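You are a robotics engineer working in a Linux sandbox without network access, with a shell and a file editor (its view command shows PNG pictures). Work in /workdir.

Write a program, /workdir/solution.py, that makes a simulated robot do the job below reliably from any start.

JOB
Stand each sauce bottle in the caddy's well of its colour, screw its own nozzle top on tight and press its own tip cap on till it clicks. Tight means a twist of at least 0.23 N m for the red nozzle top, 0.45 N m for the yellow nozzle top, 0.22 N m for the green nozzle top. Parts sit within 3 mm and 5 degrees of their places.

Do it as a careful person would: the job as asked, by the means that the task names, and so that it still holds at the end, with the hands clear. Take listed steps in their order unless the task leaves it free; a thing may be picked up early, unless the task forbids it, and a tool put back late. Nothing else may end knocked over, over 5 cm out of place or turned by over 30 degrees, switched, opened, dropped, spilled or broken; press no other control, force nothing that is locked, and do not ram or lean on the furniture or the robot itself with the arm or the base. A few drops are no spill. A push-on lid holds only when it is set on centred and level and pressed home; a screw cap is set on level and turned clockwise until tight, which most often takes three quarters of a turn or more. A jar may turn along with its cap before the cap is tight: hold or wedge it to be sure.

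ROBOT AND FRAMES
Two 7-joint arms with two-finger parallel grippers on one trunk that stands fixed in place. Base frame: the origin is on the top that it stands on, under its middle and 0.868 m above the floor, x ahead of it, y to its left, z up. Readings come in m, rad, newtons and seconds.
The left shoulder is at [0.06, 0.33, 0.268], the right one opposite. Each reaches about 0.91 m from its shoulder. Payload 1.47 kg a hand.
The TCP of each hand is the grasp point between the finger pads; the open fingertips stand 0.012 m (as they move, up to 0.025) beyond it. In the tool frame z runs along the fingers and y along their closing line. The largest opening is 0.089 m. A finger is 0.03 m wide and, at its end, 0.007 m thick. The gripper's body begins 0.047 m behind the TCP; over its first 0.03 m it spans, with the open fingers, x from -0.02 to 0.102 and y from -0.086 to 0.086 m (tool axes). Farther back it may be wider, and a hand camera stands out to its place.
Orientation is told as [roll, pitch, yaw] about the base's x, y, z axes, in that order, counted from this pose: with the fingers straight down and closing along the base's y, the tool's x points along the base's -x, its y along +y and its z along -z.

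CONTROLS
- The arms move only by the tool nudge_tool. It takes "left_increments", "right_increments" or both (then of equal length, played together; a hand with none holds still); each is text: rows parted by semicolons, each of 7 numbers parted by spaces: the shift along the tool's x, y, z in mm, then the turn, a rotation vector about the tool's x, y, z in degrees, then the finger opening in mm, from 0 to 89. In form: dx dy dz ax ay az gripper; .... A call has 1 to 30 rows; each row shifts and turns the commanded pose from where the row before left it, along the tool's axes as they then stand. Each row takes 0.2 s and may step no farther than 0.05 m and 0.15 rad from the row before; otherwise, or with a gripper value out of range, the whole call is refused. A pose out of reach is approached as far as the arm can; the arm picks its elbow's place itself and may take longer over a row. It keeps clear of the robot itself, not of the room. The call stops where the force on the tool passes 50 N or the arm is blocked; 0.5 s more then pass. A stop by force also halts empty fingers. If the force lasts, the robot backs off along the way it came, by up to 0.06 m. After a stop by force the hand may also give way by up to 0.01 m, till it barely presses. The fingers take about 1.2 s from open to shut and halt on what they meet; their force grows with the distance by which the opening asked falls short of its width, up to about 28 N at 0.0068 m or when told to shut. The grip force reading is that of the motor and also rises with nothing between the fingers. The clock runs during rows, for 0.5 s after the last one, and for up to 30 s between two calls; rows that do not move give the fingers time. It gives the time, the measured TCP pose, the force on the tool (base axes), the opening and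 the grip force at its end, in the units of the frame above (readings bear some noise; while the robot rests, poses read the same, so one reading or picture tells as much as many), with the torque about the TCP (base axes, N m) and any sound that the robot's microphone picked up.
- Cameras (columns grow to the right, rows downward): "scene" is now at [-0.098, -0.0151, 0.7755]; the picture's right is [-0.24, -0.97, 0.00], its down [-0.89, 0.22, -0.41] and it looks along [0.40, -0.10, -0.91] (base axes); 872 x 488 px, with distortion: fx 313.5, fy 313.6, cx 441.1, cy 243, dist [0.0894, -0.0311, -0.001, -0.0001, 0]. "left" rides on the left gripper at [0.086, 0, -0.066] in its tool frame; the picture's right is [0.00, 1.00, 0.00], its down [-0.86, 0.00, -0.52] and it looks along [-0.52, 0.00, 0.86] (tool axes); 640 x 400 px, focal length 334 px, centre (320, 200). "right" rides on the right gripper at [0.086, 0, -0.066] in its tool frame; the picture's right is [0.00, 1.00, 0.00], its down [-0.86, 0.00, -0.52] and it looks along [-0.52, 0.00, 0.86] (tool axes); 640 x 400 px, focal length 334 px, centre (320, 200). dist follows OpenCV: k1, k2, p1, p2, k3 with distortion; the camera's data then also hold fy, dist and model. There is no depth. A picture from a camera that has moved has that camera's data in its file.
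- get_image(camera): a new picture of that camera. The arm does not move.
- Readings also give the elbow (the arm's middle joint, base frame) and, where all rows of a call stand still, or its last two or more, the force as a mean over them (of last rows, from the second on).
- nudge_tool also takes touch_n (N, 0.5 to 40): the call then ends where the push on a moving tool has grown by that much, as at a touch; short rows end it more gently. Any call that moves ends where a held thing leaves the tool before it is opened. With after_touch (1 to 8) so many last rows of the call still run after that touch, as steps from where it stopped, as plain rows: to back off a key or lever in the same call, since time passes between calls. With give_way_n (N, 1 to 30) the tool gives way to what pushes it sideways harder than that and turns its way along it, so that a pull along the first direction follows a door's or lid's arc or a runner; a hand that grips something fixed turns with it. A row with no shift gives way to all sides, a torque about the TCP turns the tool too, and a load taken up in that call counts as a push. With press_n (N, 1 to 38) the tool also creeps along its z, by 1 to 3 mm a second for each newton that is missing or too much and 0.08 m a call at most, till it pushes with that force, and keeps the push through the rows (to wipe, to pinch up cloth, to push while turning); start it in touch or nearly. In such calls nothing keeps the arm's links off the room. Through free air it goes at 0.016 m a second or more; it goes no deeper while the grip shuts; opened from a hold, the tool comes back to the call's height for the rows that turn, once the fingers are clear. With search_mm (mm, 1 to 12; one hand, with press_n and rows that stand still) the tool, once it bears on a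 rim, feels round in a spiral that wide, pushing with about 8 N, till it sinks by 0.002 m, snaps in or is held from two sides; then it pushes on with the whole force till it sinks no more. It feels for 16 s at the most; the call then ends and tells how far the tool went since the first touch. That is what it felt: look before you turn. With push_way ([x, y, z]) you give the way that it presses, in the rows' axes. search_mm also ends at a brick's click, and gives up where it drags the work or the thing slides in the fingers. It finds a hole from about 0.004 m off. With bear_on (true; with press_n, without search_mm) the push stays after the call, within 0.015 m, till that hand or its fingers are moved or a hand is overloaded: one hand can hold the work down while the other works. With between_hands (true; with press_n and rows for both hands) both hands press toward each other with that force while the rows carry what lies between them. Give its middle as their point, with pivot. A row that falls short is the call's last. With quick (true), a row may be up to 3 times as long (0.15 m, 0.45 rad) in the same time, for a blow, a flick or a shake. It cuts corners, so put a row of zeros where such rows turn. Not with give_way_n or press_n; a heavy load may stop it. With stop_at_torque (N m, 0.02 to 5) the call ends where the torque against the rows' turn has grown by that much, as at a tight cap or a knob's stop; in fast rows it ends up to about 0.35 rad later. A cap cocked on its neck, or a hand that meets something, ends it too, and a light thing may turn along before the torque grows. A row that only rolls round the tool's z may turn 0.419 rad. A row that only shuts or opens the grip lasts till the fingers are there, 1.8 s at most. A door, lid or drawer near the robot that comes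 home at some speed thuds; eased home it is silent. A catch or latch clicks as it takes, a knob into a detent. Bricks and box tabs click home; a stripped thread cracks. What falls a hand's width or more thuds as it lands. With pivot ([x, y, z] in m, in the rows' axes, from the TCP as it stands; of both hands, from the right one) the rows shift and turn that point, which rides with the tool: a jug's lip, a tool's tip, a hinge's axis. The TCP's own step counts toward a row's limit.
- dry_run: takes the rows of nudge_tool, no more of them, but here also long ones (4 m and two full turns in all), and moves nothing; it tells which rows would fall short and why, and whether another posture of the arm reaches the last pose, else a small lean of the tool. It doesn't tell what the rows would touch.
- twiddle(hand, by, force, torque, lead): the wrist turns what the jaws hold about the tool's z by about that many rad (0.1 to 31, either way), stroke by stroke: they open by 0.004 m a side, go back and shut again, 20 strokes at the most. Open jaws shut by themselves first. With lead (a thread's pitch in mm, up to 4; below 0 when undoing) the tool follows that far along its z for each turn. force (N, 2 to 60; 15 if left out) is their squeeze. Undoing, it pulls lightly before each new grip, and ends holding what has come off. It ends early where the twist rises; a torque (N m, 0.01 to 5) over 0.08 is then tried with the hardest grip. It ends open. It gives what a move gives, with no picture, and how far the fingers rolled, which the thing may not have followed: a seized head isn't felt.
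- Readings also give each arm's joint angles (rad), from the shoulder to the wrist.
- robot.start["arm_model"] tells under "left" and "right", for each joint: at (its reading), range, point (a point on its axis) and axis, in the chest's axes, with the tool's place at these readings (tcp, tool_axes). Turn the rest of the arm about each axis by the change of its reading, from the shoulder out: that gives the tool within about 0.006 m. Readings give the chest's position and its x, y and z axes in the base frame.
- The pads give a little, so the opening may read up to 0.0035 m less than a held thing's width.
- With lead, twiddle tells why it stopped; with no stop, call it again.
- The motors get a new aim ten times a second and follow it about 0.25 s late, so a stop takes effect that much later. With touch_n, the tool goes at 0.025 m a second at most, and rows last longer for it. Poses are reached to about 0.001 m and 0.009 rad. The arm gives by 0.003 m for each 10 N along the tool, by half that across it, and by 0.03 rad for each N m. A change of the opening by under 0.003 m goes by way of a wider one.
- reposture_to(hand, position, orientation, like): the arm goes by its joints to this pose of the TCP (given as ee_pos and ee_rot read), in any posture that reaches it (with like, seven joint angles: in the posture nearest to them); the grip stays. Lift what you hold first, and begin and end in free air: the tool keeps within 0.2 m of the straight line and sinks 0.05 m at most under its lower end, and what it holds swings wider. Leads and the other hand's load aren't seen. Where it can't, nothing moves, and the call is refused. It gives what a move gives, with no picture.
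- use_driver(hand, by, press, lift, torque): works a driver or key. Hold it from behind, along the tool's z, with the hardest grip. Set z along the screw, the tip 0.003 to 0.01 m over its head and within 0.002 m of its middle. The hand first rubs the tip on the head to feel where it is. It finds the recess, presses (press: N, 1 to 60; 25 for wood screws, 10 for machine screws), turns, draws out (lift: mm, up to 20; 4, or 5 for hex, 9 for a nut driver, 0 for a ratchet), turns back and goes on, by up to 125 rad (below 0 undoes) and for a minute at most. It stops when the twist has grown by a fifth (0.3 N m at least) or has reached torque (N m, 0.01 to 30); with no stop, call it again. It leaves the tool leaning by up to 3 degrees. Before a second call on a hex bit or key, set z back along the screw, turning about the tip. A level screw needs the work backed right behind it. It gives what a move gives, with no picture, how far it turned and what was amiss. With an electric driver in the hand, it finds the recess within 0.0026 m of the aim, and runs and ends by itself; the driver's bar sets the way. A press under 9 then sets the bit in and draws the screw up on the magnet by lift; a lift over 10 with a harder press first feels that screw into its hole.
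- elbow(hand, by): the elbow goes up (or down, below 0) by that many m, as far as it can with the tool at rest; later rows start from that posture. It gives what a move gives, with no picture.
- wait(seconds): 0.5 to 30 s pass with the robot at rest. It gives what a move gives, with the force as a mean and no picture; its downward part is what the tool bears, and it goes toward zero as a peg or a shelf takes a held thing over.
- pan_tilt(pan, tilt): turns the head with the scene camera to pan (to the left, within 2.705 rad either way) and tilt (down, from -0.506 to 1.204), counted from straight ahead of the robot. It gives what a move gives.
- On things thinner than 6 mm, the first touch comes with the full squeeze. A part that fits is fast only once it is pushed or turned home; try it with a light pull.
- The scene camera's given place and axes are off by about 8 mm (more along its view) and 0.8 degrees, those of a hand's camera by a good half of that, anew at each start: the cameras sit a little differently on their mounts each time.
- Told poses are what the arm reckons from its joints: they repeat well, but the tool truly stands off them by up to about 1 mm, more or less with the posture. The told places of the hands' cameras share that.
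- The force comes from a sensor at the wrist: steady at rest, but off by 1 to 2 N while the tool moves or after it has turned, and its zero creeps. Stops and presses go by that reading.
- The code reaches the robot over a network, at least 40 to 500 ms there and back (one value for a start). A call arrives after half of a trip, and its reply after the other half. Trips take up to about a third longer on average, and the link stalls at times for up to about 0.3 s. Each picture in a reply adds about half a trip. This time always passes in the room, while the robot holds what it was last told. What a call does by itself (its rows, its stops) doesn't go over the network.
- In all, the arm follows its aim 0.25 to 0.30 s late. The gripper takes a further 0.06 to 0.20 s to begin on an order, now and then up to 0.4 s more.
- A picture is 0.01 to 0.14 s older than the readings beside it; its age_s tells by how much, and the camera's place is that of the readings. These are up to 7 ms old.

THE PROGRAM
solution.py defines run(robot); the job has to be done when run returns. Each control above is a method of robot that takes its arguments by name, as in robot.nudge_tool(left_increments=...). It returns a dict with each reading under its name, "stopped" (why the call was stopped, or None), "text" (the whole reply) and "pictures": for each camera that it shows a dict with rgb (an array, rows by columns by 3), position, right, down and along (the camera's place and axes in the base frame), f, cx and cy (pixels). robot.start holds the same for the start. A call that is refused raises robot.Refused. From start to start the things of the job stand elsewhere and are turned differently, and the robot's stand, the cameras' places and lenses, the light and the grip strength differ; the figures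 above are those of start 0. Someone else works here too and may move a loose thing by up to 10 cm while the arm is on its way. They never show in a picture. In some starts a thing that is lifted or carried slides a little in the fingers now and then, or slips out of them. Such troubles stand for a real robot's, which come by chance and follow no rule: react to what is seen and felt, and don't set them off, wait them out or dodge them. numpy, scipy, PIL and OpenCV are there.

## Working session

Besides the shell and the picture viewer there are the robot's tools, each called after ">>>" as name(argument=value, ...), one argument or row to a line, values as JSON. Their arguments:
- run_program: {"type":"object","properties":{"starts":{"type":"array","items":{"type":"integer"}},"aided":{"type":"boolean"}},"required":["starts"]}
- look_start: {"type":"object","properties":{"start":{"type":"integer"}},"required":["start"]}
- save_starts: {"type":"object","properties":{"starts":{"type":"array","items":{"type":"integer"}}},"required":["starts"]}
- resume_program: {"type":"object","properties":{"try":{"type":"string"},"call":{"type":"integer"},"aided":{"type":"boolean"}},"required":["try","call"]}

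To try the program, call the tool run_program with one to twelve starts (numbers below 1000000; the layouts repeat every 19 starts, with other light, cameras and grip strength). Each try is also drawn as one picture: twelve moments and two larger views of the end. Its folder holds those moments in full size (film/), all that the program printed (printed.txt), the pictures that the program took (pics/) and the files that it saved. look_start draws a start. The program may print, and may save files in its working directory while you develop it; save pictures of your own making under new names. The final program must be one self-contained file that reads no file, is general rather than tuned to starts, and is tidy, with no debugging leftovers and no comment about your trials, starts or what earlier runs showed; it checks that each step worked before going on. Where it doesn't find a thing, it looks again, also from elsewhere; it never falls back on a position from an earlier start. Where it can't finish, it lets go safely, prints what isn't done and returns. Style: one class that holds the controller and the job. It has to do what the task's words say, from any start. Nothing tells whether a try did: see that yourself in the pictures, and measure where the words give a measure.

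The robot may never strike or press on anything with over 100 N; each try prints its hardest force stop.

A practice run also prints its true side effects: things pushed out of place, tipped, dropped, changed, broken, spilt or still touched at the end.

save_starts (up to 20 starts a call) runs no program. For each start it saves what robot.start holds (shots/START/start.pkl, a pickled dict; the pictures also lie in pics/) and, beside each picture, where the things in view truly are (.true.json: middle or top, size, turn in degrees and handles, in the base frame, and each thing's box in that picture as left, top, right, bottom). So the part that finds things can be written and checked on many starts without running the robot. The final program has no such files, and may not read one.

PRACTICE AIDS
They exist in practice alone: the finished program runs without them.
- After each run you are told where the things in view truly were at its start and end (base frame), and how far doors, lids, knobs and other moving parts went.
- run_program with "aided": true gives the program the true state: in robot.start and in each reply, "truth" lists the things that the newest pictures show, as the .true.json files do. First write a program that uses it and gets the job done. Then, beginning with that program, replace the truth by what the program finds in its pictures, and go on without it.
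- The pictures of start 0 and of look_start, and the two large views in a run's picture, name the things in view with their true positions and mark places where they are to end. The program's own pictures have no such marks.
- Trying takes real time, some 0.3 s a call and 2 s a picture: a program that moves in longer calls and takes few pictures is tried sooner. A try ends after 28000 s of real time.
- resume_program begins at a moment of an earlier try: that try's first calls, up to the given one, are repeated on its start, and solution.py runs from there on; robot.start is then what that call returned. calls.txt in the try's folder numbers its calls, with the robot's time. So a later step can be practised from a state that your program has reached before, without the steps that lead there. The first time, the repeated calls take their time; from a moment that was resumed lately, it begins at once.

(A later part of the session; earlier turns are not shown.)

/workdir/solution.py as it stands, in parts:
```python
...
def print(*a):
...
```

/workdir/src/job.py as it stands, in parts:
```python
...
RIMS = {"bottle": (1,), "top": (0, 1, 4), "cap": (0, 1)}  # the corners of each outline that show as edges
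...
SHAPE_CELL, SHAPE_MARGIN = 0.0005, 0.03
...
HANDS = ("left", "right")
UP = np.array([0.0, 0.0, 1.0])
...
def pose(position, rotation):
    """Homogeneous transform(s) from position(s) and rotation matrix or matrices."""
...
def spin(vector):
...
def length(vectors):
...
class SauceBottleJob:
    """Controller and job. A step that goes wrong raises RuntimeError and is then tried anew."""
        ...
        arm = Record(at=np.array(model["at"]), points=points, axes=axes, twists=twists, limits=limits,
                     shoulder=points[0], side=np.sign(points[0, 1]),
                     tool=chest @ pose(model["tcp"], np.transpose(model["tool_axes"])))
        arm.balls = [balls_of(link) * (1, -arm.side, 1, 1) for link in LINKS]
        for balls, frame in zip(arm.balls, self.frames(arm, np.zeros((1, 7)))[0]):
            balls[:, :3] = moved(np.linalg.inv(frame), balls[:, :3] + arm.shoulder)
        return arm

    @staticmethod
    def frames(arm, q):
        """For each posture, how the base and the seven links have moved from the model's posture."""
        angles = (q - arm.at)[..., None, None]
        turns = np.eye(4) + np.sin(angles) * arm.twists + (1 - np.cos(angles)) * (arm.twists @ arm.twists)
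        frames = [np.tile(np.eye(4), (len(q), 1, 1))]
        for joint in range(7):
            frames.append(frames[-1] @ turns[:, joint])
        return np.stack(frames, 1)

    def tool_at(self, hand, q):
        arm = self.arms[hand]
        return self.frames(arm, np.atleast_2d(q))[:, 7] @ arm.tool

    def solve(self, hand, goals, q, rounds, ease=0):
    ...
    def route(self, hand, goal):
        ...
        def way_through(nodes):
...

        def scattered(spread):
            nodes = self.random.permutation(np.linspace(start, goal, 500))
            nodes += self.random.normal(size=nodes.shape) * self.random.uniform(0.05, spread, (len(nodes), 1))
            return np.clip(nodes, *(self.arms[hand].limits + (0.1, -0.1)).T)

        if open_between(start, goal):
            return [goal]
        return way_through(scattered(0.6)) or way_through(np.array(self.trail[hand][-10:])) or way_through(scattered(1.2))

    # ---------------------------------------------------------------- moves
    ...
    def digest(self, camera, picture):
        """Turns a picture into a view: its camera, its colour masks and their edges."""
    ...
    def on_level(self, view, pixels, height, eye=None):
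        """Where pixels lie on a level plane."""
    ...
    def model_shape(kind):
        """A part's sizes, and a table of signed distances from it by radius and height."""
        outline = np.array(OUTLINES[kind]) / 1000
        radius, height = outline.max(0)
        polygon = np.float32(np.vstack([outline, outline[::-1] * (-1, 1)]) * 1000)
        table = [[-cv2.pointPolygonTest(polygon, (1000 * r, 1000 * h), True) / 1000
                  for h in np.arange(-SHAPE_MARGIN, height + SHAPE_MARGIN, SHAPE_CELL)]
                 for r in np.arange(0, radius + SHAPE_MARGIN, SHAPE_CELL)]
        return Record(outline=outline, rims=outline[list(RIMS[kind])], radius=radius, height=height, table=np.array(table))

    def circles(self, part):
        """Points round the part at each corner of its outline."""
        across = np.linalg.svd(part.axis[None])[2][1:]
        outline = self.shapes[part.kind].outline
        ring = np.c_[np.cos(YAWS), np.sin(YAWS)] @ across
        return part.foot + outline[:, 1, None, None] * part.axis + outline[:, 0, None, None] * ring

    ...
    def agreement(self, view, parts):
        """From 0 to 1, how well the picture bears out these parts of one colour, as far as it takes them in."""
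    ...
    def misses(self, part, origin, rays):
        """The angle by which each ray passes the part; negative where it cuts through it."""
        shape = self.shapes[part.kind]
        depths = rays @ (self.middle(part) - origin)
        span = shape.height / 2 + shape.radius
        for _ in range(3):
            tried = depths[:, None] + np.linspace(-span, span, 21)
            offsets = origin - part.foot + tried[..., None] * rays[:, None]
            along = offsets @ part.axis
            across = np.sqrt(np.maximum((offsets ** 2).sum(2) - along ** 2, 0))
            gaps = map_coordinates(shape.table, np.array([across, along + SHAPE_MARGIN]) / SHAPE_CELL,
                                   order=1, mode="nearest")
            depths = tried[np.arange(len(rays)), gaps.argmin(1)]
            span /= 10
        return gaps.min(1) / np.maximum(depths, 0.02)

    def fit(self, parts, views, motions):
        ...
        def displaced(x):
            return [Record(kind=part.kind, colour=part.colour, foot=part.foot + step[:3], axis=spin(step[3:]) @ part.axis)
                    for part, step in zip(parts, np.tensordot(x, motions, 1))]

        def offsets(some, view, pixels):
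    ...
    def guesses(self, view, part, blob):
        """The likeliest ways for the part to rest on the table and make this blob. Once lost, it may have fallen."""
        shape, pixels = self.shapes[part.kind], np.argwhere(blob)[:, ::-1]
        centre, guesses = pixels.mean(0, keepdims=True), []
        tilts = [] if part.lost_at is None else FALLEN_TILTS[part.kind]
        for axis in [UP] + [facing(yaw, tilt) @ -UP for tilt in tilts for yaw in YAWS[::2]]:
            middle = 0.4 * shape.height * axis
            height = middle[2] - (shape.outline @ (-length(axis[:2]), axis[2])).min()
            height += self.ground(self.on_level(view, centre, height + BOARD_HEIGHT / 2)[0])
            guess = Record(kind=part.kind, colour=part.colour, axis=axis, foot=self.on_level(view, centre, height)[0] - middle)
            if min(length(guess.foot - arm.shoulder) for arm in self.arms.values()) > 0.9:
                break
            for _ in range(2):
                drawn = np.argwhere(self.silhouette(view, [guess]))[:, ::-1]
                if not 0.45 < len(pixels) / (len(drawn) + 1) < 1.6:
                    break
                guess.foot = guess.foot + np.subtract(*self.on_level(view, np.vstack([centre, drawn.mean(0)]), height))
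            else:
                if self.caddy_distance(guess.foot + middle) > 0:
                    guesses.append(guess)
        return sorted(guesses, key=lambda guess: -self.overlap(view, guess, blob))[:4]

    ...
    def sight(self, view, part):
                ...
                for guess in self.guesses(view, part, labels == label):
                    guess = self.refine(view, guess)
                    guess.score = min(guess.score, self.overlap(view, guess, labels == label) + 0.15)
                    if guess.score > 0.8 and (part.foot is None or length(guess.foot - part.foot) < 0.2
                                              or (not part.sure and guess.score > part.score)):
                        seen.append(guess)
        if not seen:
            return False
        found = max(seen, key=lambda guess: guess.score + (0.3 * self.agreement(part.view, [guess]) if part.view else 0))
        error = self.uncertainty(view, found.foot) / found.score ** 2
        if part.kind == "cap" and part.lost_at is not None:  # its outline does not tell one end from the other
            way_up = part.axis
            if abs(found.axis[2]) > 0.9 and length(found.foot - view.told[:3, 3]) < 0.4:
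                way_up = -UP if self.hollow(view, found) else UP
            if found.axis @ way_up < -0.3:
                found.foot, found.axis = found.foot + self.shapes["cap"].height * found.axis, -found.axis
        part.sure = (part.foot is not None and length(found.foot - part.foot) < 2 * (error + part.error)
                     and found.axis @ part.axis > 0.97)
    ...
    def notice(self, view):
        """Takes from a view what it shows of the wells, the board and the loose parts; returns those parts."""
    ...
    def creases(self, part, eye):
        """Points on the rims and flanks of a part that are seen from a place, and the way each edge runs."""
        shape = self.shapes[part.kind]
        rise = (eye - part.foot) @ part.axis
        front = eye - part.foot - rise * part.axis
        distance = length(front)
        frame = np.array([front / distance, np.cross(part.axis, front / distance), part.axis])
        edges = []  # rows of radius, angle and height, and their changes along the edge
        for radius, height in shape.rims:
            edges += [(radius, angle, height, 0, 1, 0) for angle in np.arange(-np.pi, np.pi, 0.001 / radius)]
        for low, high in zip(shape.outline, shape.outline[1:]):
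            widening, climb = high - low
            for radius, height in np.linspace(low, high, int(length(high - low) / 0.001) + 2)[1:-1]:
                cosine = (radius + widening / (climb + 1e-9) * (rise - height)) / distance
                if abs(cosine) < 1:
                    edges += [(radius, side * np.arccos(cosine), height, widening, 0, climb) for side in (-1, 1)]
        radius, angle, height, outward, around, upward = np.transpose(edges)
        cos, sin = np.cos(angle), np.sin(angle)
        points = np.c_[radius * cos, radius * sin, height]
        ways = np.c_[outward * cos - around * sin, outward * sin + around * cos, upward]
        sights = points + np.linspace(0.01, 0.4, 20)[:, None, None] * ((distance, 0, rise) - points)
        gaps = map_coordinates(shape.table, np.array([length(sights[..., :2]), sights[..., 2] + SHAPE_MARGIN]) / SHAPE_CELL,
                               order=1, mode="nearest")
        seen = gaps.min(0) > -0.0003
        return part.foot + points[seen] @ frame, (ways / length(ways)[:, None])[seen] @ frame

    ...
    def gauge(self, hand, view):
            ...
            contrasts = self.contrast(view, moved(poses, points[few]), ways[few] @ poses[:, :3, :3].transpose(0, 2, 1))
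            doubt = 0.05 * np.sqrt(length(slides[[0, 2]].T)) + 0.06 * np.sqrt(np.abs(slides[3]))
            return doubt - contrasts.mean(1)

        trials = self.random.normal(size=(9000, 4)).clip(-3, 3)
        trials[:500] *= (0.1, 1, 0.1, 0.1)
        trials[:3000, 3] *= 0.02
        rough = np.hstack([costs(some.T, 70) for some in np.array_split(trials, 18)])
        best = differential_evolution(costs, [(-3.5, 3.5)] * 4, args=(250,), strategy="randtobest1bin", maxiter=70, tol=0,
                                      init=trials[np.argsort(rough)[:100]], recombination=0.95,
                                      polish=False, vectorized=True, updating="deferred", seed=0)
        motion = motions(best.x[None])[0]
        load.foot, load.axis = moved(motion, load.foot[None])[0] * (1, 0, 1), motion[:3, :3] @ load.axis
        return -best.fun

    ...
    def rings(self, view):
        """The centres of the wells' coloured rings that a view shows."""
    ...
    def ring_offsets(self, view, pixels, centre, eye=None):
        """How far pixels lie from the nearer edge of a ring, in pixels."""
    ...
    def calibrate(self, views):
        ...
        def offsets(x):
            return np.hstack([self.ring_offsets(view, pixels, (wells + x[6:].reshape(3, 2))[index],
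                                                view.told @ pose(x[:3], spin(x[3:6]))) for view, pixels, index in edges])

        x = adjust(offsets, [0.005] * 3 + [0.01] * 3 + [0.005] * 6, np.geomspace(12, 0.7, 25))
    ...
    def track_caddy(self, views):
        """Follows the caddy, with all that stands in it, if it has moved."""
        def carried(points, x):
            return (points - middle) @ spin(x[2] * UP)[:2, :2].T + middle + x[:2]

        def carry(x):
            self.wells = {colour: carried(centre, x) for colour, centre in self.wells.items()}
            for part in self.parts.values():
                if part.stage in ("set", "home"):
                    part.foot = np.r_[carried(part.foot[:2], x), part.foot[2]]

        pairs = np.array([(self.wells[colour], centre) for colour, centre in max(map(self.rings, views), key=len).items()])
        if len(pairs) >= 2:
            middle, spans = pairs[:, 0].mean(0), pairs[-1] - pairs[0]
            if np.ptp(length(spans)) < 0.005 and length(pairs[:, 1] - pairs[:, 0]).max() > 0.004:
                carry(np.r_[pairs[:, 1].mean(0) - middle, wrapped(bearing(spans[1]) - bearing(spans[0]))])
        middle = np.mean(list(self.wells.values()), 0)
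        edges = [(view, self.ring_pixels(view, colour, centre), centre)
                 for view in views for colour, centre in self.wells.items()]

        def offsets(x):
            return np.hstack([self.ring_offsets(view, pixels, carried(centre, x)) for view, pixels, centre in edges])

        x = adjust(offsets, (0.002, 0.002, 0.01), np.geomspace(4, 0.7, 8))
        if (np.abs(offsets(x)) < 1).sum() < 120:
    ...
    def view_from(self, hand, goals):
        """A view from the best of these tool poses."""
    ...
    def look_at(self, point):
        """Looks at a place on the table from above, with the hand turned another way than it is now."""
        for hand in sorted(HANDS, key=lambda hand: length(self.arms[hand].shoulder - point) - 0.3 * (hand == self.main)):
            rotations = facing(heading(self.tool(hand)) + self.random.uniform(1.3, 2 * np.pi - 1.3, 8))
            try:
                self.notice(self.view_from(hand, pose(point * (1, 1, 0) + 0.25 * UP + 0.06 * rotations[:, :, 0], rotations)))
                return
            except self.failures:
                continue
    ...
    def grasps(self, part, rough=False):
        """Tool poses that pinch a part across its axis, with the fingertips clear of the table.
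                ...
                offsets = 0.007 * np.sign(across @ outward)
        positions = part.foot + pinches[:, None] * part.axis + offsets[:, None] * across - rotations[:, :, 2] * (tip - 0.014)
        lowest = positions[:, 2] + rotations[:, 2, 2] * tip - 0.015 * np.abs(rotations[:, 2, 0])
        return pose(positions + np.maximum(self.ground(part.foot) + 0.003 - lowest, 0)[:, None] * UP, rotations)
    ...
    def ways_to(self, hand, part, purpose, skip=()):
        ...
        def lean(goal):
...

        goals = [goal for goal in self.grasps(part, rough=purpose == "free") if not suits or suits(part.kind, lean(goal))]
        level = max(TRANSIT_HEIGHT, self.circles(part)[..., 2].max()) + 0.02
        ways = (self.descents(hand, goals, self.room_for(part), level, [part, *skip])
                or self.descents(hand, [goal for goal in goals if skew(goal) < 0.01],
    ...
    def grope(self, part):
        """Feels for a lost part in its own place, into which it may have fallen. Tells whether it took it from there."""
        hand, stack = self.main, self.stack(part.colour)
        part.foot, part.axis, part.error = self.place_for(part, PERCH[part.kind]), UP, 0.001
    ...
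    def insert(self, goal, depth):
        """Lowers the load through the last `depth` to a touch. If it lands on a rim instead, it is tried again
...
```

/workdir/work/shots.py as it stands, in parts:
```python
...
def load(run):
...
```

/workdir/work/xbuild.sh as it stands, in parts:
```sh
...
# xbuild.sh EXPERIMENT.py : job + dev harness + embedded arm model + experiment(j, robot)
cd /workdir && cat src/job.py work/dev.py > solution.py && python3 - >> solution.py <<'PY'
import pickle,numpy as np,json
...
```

```bash
cd /workdir && python - <<'E'
p='src/job.py'; s=open(p).read()
def rep(a,b):
    global s
    assert s.count(a)==1,(s.count(a),a); s=s.replace(a,b)
rep('''        return way_through(scattered(0.6)) or way_through(np.array(self.trail[hand][-10:])) or way_through(scattered(1.2))
''','''        return (way_through(scattered(0.6)) or way_through(np.array(self.trail[hand][-10:]))
                or way_through(scattered(1.2)))
''')
rep('''        return Record(outline=outline, rims=outline[list(RIMS[kind])], radius=radius, height=height, table=np.array(table))
''','''        return Record(outline=outline, rims=outline[list(RIMS[kind])], radius=radius, height=height,
                      table=np.array(table))
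''')
rep('''            return [Record(kind=part.kind, colour=part.colour, foot=part.foot + step[:3], axis=spin(step[3:]) @ part.axis)
                    for part, step in zip(parts, np.tensordot(x, motions, 1))]
''','''            return [Record(kind=part.kind, colour=part.colour, foot=part.foot + shift, axis=spin(turn) @ part.axis)
                    for part, (shift, turn) in zip(parts, np.tensordot(x, motions, 1).reshape(-1, 2, 3))]
''')
rep('''            guess = Record(kind=part.kind, colour=part.colour, axis=axis, foot=self.on_level(view, centre, height)[0] - middle)
''','''            guess = Record(kind=part.kind, colour=part.colour, axis=axis,
                           foot=self.on_level(view, centre, height)[0] - middle)
''')
rep('''        found = max(seen, key=lambda guess: guess.score + (0.3 * self.agreement(part.view, [guess]) if part.view else 0))
''','''        earlier = part.view
        found = max(seen, key=lambda guess: guess.score + (0.3 * self.agreement(earlier, [guess]) if earlier else 0))
''')
rep('''        gaps = map_coordinates(shape.table, np.array([length(sights[..., :2]), sights[..., 2] + SHAPE_MARGIN]) / SHAPE_CELL,
                               order=1, mode="nearest")
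        seen = gaps.min(0) > -0.0003
''','''        seen = self.surface_distance(shape, length(sights[..., :2]), sights[..., 2]).min(0) > -0.0003
''')
rep('''            gaps = map_coordinates(shape.table, np.array([across, along + SHAPE_MARGIN]) / SHAPE_CELL,
                                   order=1, mode="nearest")
''','''            gaps = self.surface_distance(shape, across, along)
''')
rep('''    def circles(self, part):
''','''    @staticmethod
    def surface_distance(shape, radii, heights):
        cells = np.array([radii, heights + SHAPE_MARGIN]) / SHAPE_CELL
        return map_coordinates(shape.table, cells, order=1, mode="nearest")

    def circles(self, part):
''')
rep('''        best = differential_evolution(costs, [(-3.5, 3.5)] * 4, args=(250,), strategy="randtobest1bin", maxiter=70, tol=0,
                                      init=trials[np.argsort(rough)[:100]], recombination=0.95,
''','''        best = differential_evolution(costs, [(-3.5, 3.5)] * 4, args=(250,), strategy="randtobest1bin", maxiter=70,
                                      tol=0, init=trials[np.argsort(rough)[:100]], recombination=0.95,
''')
rep('''            return np.hstack([self.ring_offsets(view, pixels, (wells + x[6:].reshape(3, 2))[index],
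                                                view.told @ pose(x[:3], spin(x[3:6]))) for view, pixels, index in edges])
''','''            mount, corrected = pose(x[:3], spin(x[3:6])), wells + x[6:].reshape(3, 2)
            return np.hstack([self.ring_offsets(view, pixels, corrected[index], view.told @ mount)
                              for view, pixels, index in edges])
''')
rep('''        pairs = np.array([(self.wells[colour], centre) for colour, centre in max(map(self.rings, views), key=len).items()])
''','''        rings = max(map(self.rings, views), key=len)
        pairs = np.array([(self.wells[colour], centre) for colour, centre in rings.items()])
''')
rep('''        for hand in sorted(HANDS, key=lambda hand: length(self.arms[hand].shoulder - point) - 0.3 * (hand == self.main)):
''','''        distances = {hand: length(arm.shoulder - point) - 0.3 * (hand == self.main) for hand, arm in self.arms.items()}
        for hand in sorted(HANDS, key=distances.get):
''')
rep('''            try:
                self.notice(self.view_from(hand, pose(point * (1, 1, 0) + 0.25 * UP + 0.06 * rotations[:, :, 0], rotations)))
''','''            goals = pose(point * (1, 1, 0) + 0.25 * UP + 0.06 * rotations[:, :, 0], rotations)
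            try:
                self.notice(self.view_from(hand, goals))
''')
rep('''        positions = part.foot + pinches[:, None] * part.axis + offsets[:, None] * across - rotations[:, :, 2] * (tip - 0.014)
''','''        pads = part.foot + pinches[:, None] * part.axis + offsets[:, None] * across
        positions = pads - rotations[:, :, 2] * (tip - 0.014)
''')
rep('''        goals = [goal for goal in self.grasps(part, rough=purpose == "free") if not suits or suits(part.kind, lean(goal))]
''','''        goals = [goal for goal in self.grasps(part, rough=purpose == "free")
                 if not suits or suits(part.kind, lean(goal))]
''')
rep('''        """Feels for a lost part in its own place, into which it may have fallen. Tells whether it took it from there."""
''','''        """Feels for a lost part in its own place, into which it may have fallen. Tells whether it got it there."""
''')
open(p,'w').write(s)
E
awk 'length>120{print FILENAME": "FNR": "length}' src/job.py; python -m py_compile src/job.py && cp src/job.py work/job_v8.py; cat work/mock.py | head -60; ls work
```

```text
import sys,pickle,time,numpy as np
sys.path.insert(0,'src')
import job as J
from job import *
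if not hasattr(SauceBottleJob,'model_shape'):
    SauceBottleJob.model_shape=lambda s,k: Record(radius=max(r for r,h in OUTLINES[k])/1000,height=OUTLINES[k][-1][1]/1000)
LAY=pickle.load(open('work/lay.pkl','rb'))
def setq(j,h,q):
    j.now[h+'_joint angles']=list(q); T=j.tool_at(h,np.array(q))[0]
    j.now[h+'_ee_pos']=T[:3,3]; j.now[h+'_ee_rot']=Rotation.from_matrix(T[:3,:3]@DOWNWARD).as_euler('xyz')
def make(s):
    st=pickle.load(open(f'shots/{s}/start.pkl','rb')); j=SauceBottleJob(Record(start=st,Refused=KeyError)); T=LAY[s]
    for (k,c),p in j.parts.items():
        t=T.get(f'{c} {NAMES[k]}')
        if t: p.foot=np.r_[t['centre'][:2],0.]; p.error=0.001
    b=np.array(T['large wooden board']['centre'][:2]); cd=np.array(T['bottle caddy']['centre'][:2]) if 'bottle caddy' in T else b-[0.319,0.067]
    j.wells={c:cd+[0,d] for c,d in zip(COLOURS,(0.088,0,-0.088))}
    g=np.indices(MAP_SIZE).transpose(1,2,0)*MAP_CELL+MAP_CORNER
    j.board=(np.abs(g-b)<[0.2245,0.287]).all(-1); j.board_distance=distance_transform_edt(~j.board)*MAP_CELL
    return j
base.py
build.sh
cal9.npy
cal9f.npy
caps.py
dev.py
drop.py
drop2.py
dry_stops.pkl
e1.py
e2.py
e3.py
e4.py
e5.py
e6.py
inhand.py
job_v1.py
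job_v2.py
job_v3.py
job_v4.py
job_v5.py
job_v6.py
job_v7.py
job_v8.py
kin.py
lay.pkl
lay.py
m.png
m2.png
mock.py
model.py
mon.sh
mont.py
moves.py
ov.py
ov0.png
ov1.png
ov2.png
ov3.png
ov4.png
ovl.py
ovl2.py
seg.sh
sheet.py
shots.py
show.sh
slips.py
t1.py
t10.py
t11.py
t12.py
t13.py
t14.py
t15.py
t16.py
t17.py
t18.py
t19.py
t2.py
t20.py
t21.py
t22.py
t23.py
t24.py
t25.py
t26.py
t27.py
t3.py
t4.py
t5.py
t6.py
t7.py
t8.py
t9.py
vis0.py
x1.py
x2.py
xbuild.sh
```

```bash
cd /workdir; head -20 work/t22.py; timeout 300 python - <<'E'
import sys,pickle,json,numpy as np
sys.path.insert(0,'src'); sys.path.insert(0,'work')
import job as A, job_v7 as B
for s in (0,5):
    st=pickle.load(open(f'shots/{s}/start.pkl','rb')); out=[]
    for M in (A,B):
        j=M.SauceBottleJob(M.Record(start=st,Refused=KeyError))
        for c,p in st['pictures'].items(): v=j.digest(c,p); j.notice(v)
        p=j.parts['top','red']; q=M.Record(kind='top',foot=np.zeros(3),axis=M.UP)
        cr=j.creases(q,np.array([.1,0,.1]))
        g=j.grasps(q)
        out.append(np.hstack([x.foot for x in j.parts.values() if x.foot is not None]+[cr[0].ravel(),g.ravel()]))
    print(s,len(out[0]),np.abs(out[0]-out[1]).max())
E
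cp src/job.py solution.py
```

```text
import sys,importlib; sys.path.insert(0,'work')
from mock import *
# reachability of lying parts over the table
s=int(sys.argv[1]); j=make(s); rng=np.random.default_rng(1)
for p in j.parts.values(): p.foot=None
setq(j,'left',[-1.06,-0.27,-0.04,1.97,-0.01,1.44,0]); setq(j,'right',[-1.07,-0.26,-0.03,1.97,0,1.44,0.01])
res={}
for kind,tilt in (('cap',np.pi/2),('top',2.09),('bottle',np.pi/2)):
    p=j.parts[kind,'red']; sh=j.shapes[kind]; n=0; bad=[]
    while n<60:
        axis=facing(rng.uniform(-np.pi,np.pi),tilt)@-UP; c=np.array([rng.uniform(0.05,0.4),rng.uniform(-0.7,0.25),0])
        p.axis=axis; p.foot=c-axis*sh.height*0.4; pts=j.circles(p).reshape(-1,3); p.foot[2]-=pts[:,2].min(); p.error=0.001
        if j.caddy_distance(pts).min()<=0 or j.on_map(j.board_distance,pts).min()<=0 or min(length(pts[:,:2]-a.shoulder[:2]).min() for a in j.arms.values())<0.065 or length(pts[:,:2]).min()<0.05: continue
        n+=1
        if not (j.ways_to('right',p,'move') or j.ways_to('left',p,'move')):
            t0=time.time(); fr=bool(j.ways_to('right',p,'free') or j.ways_to('left',p,'free')); bad.append(('FREE' if fr else 'NO',round(time.time()-t0,1),np.round(c[:2],2).tolist(),int(np.degrees(bearing(axis))),round(float(j.caddy_distance(pts).min()),3),round(float(j.on_map(j.board_distance,pts).min()),3)))
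    p.foot=None
    print(kind,len(bad),'of',n,bad,flush=True)
0 5109 0.0
5 5106 0.0
```

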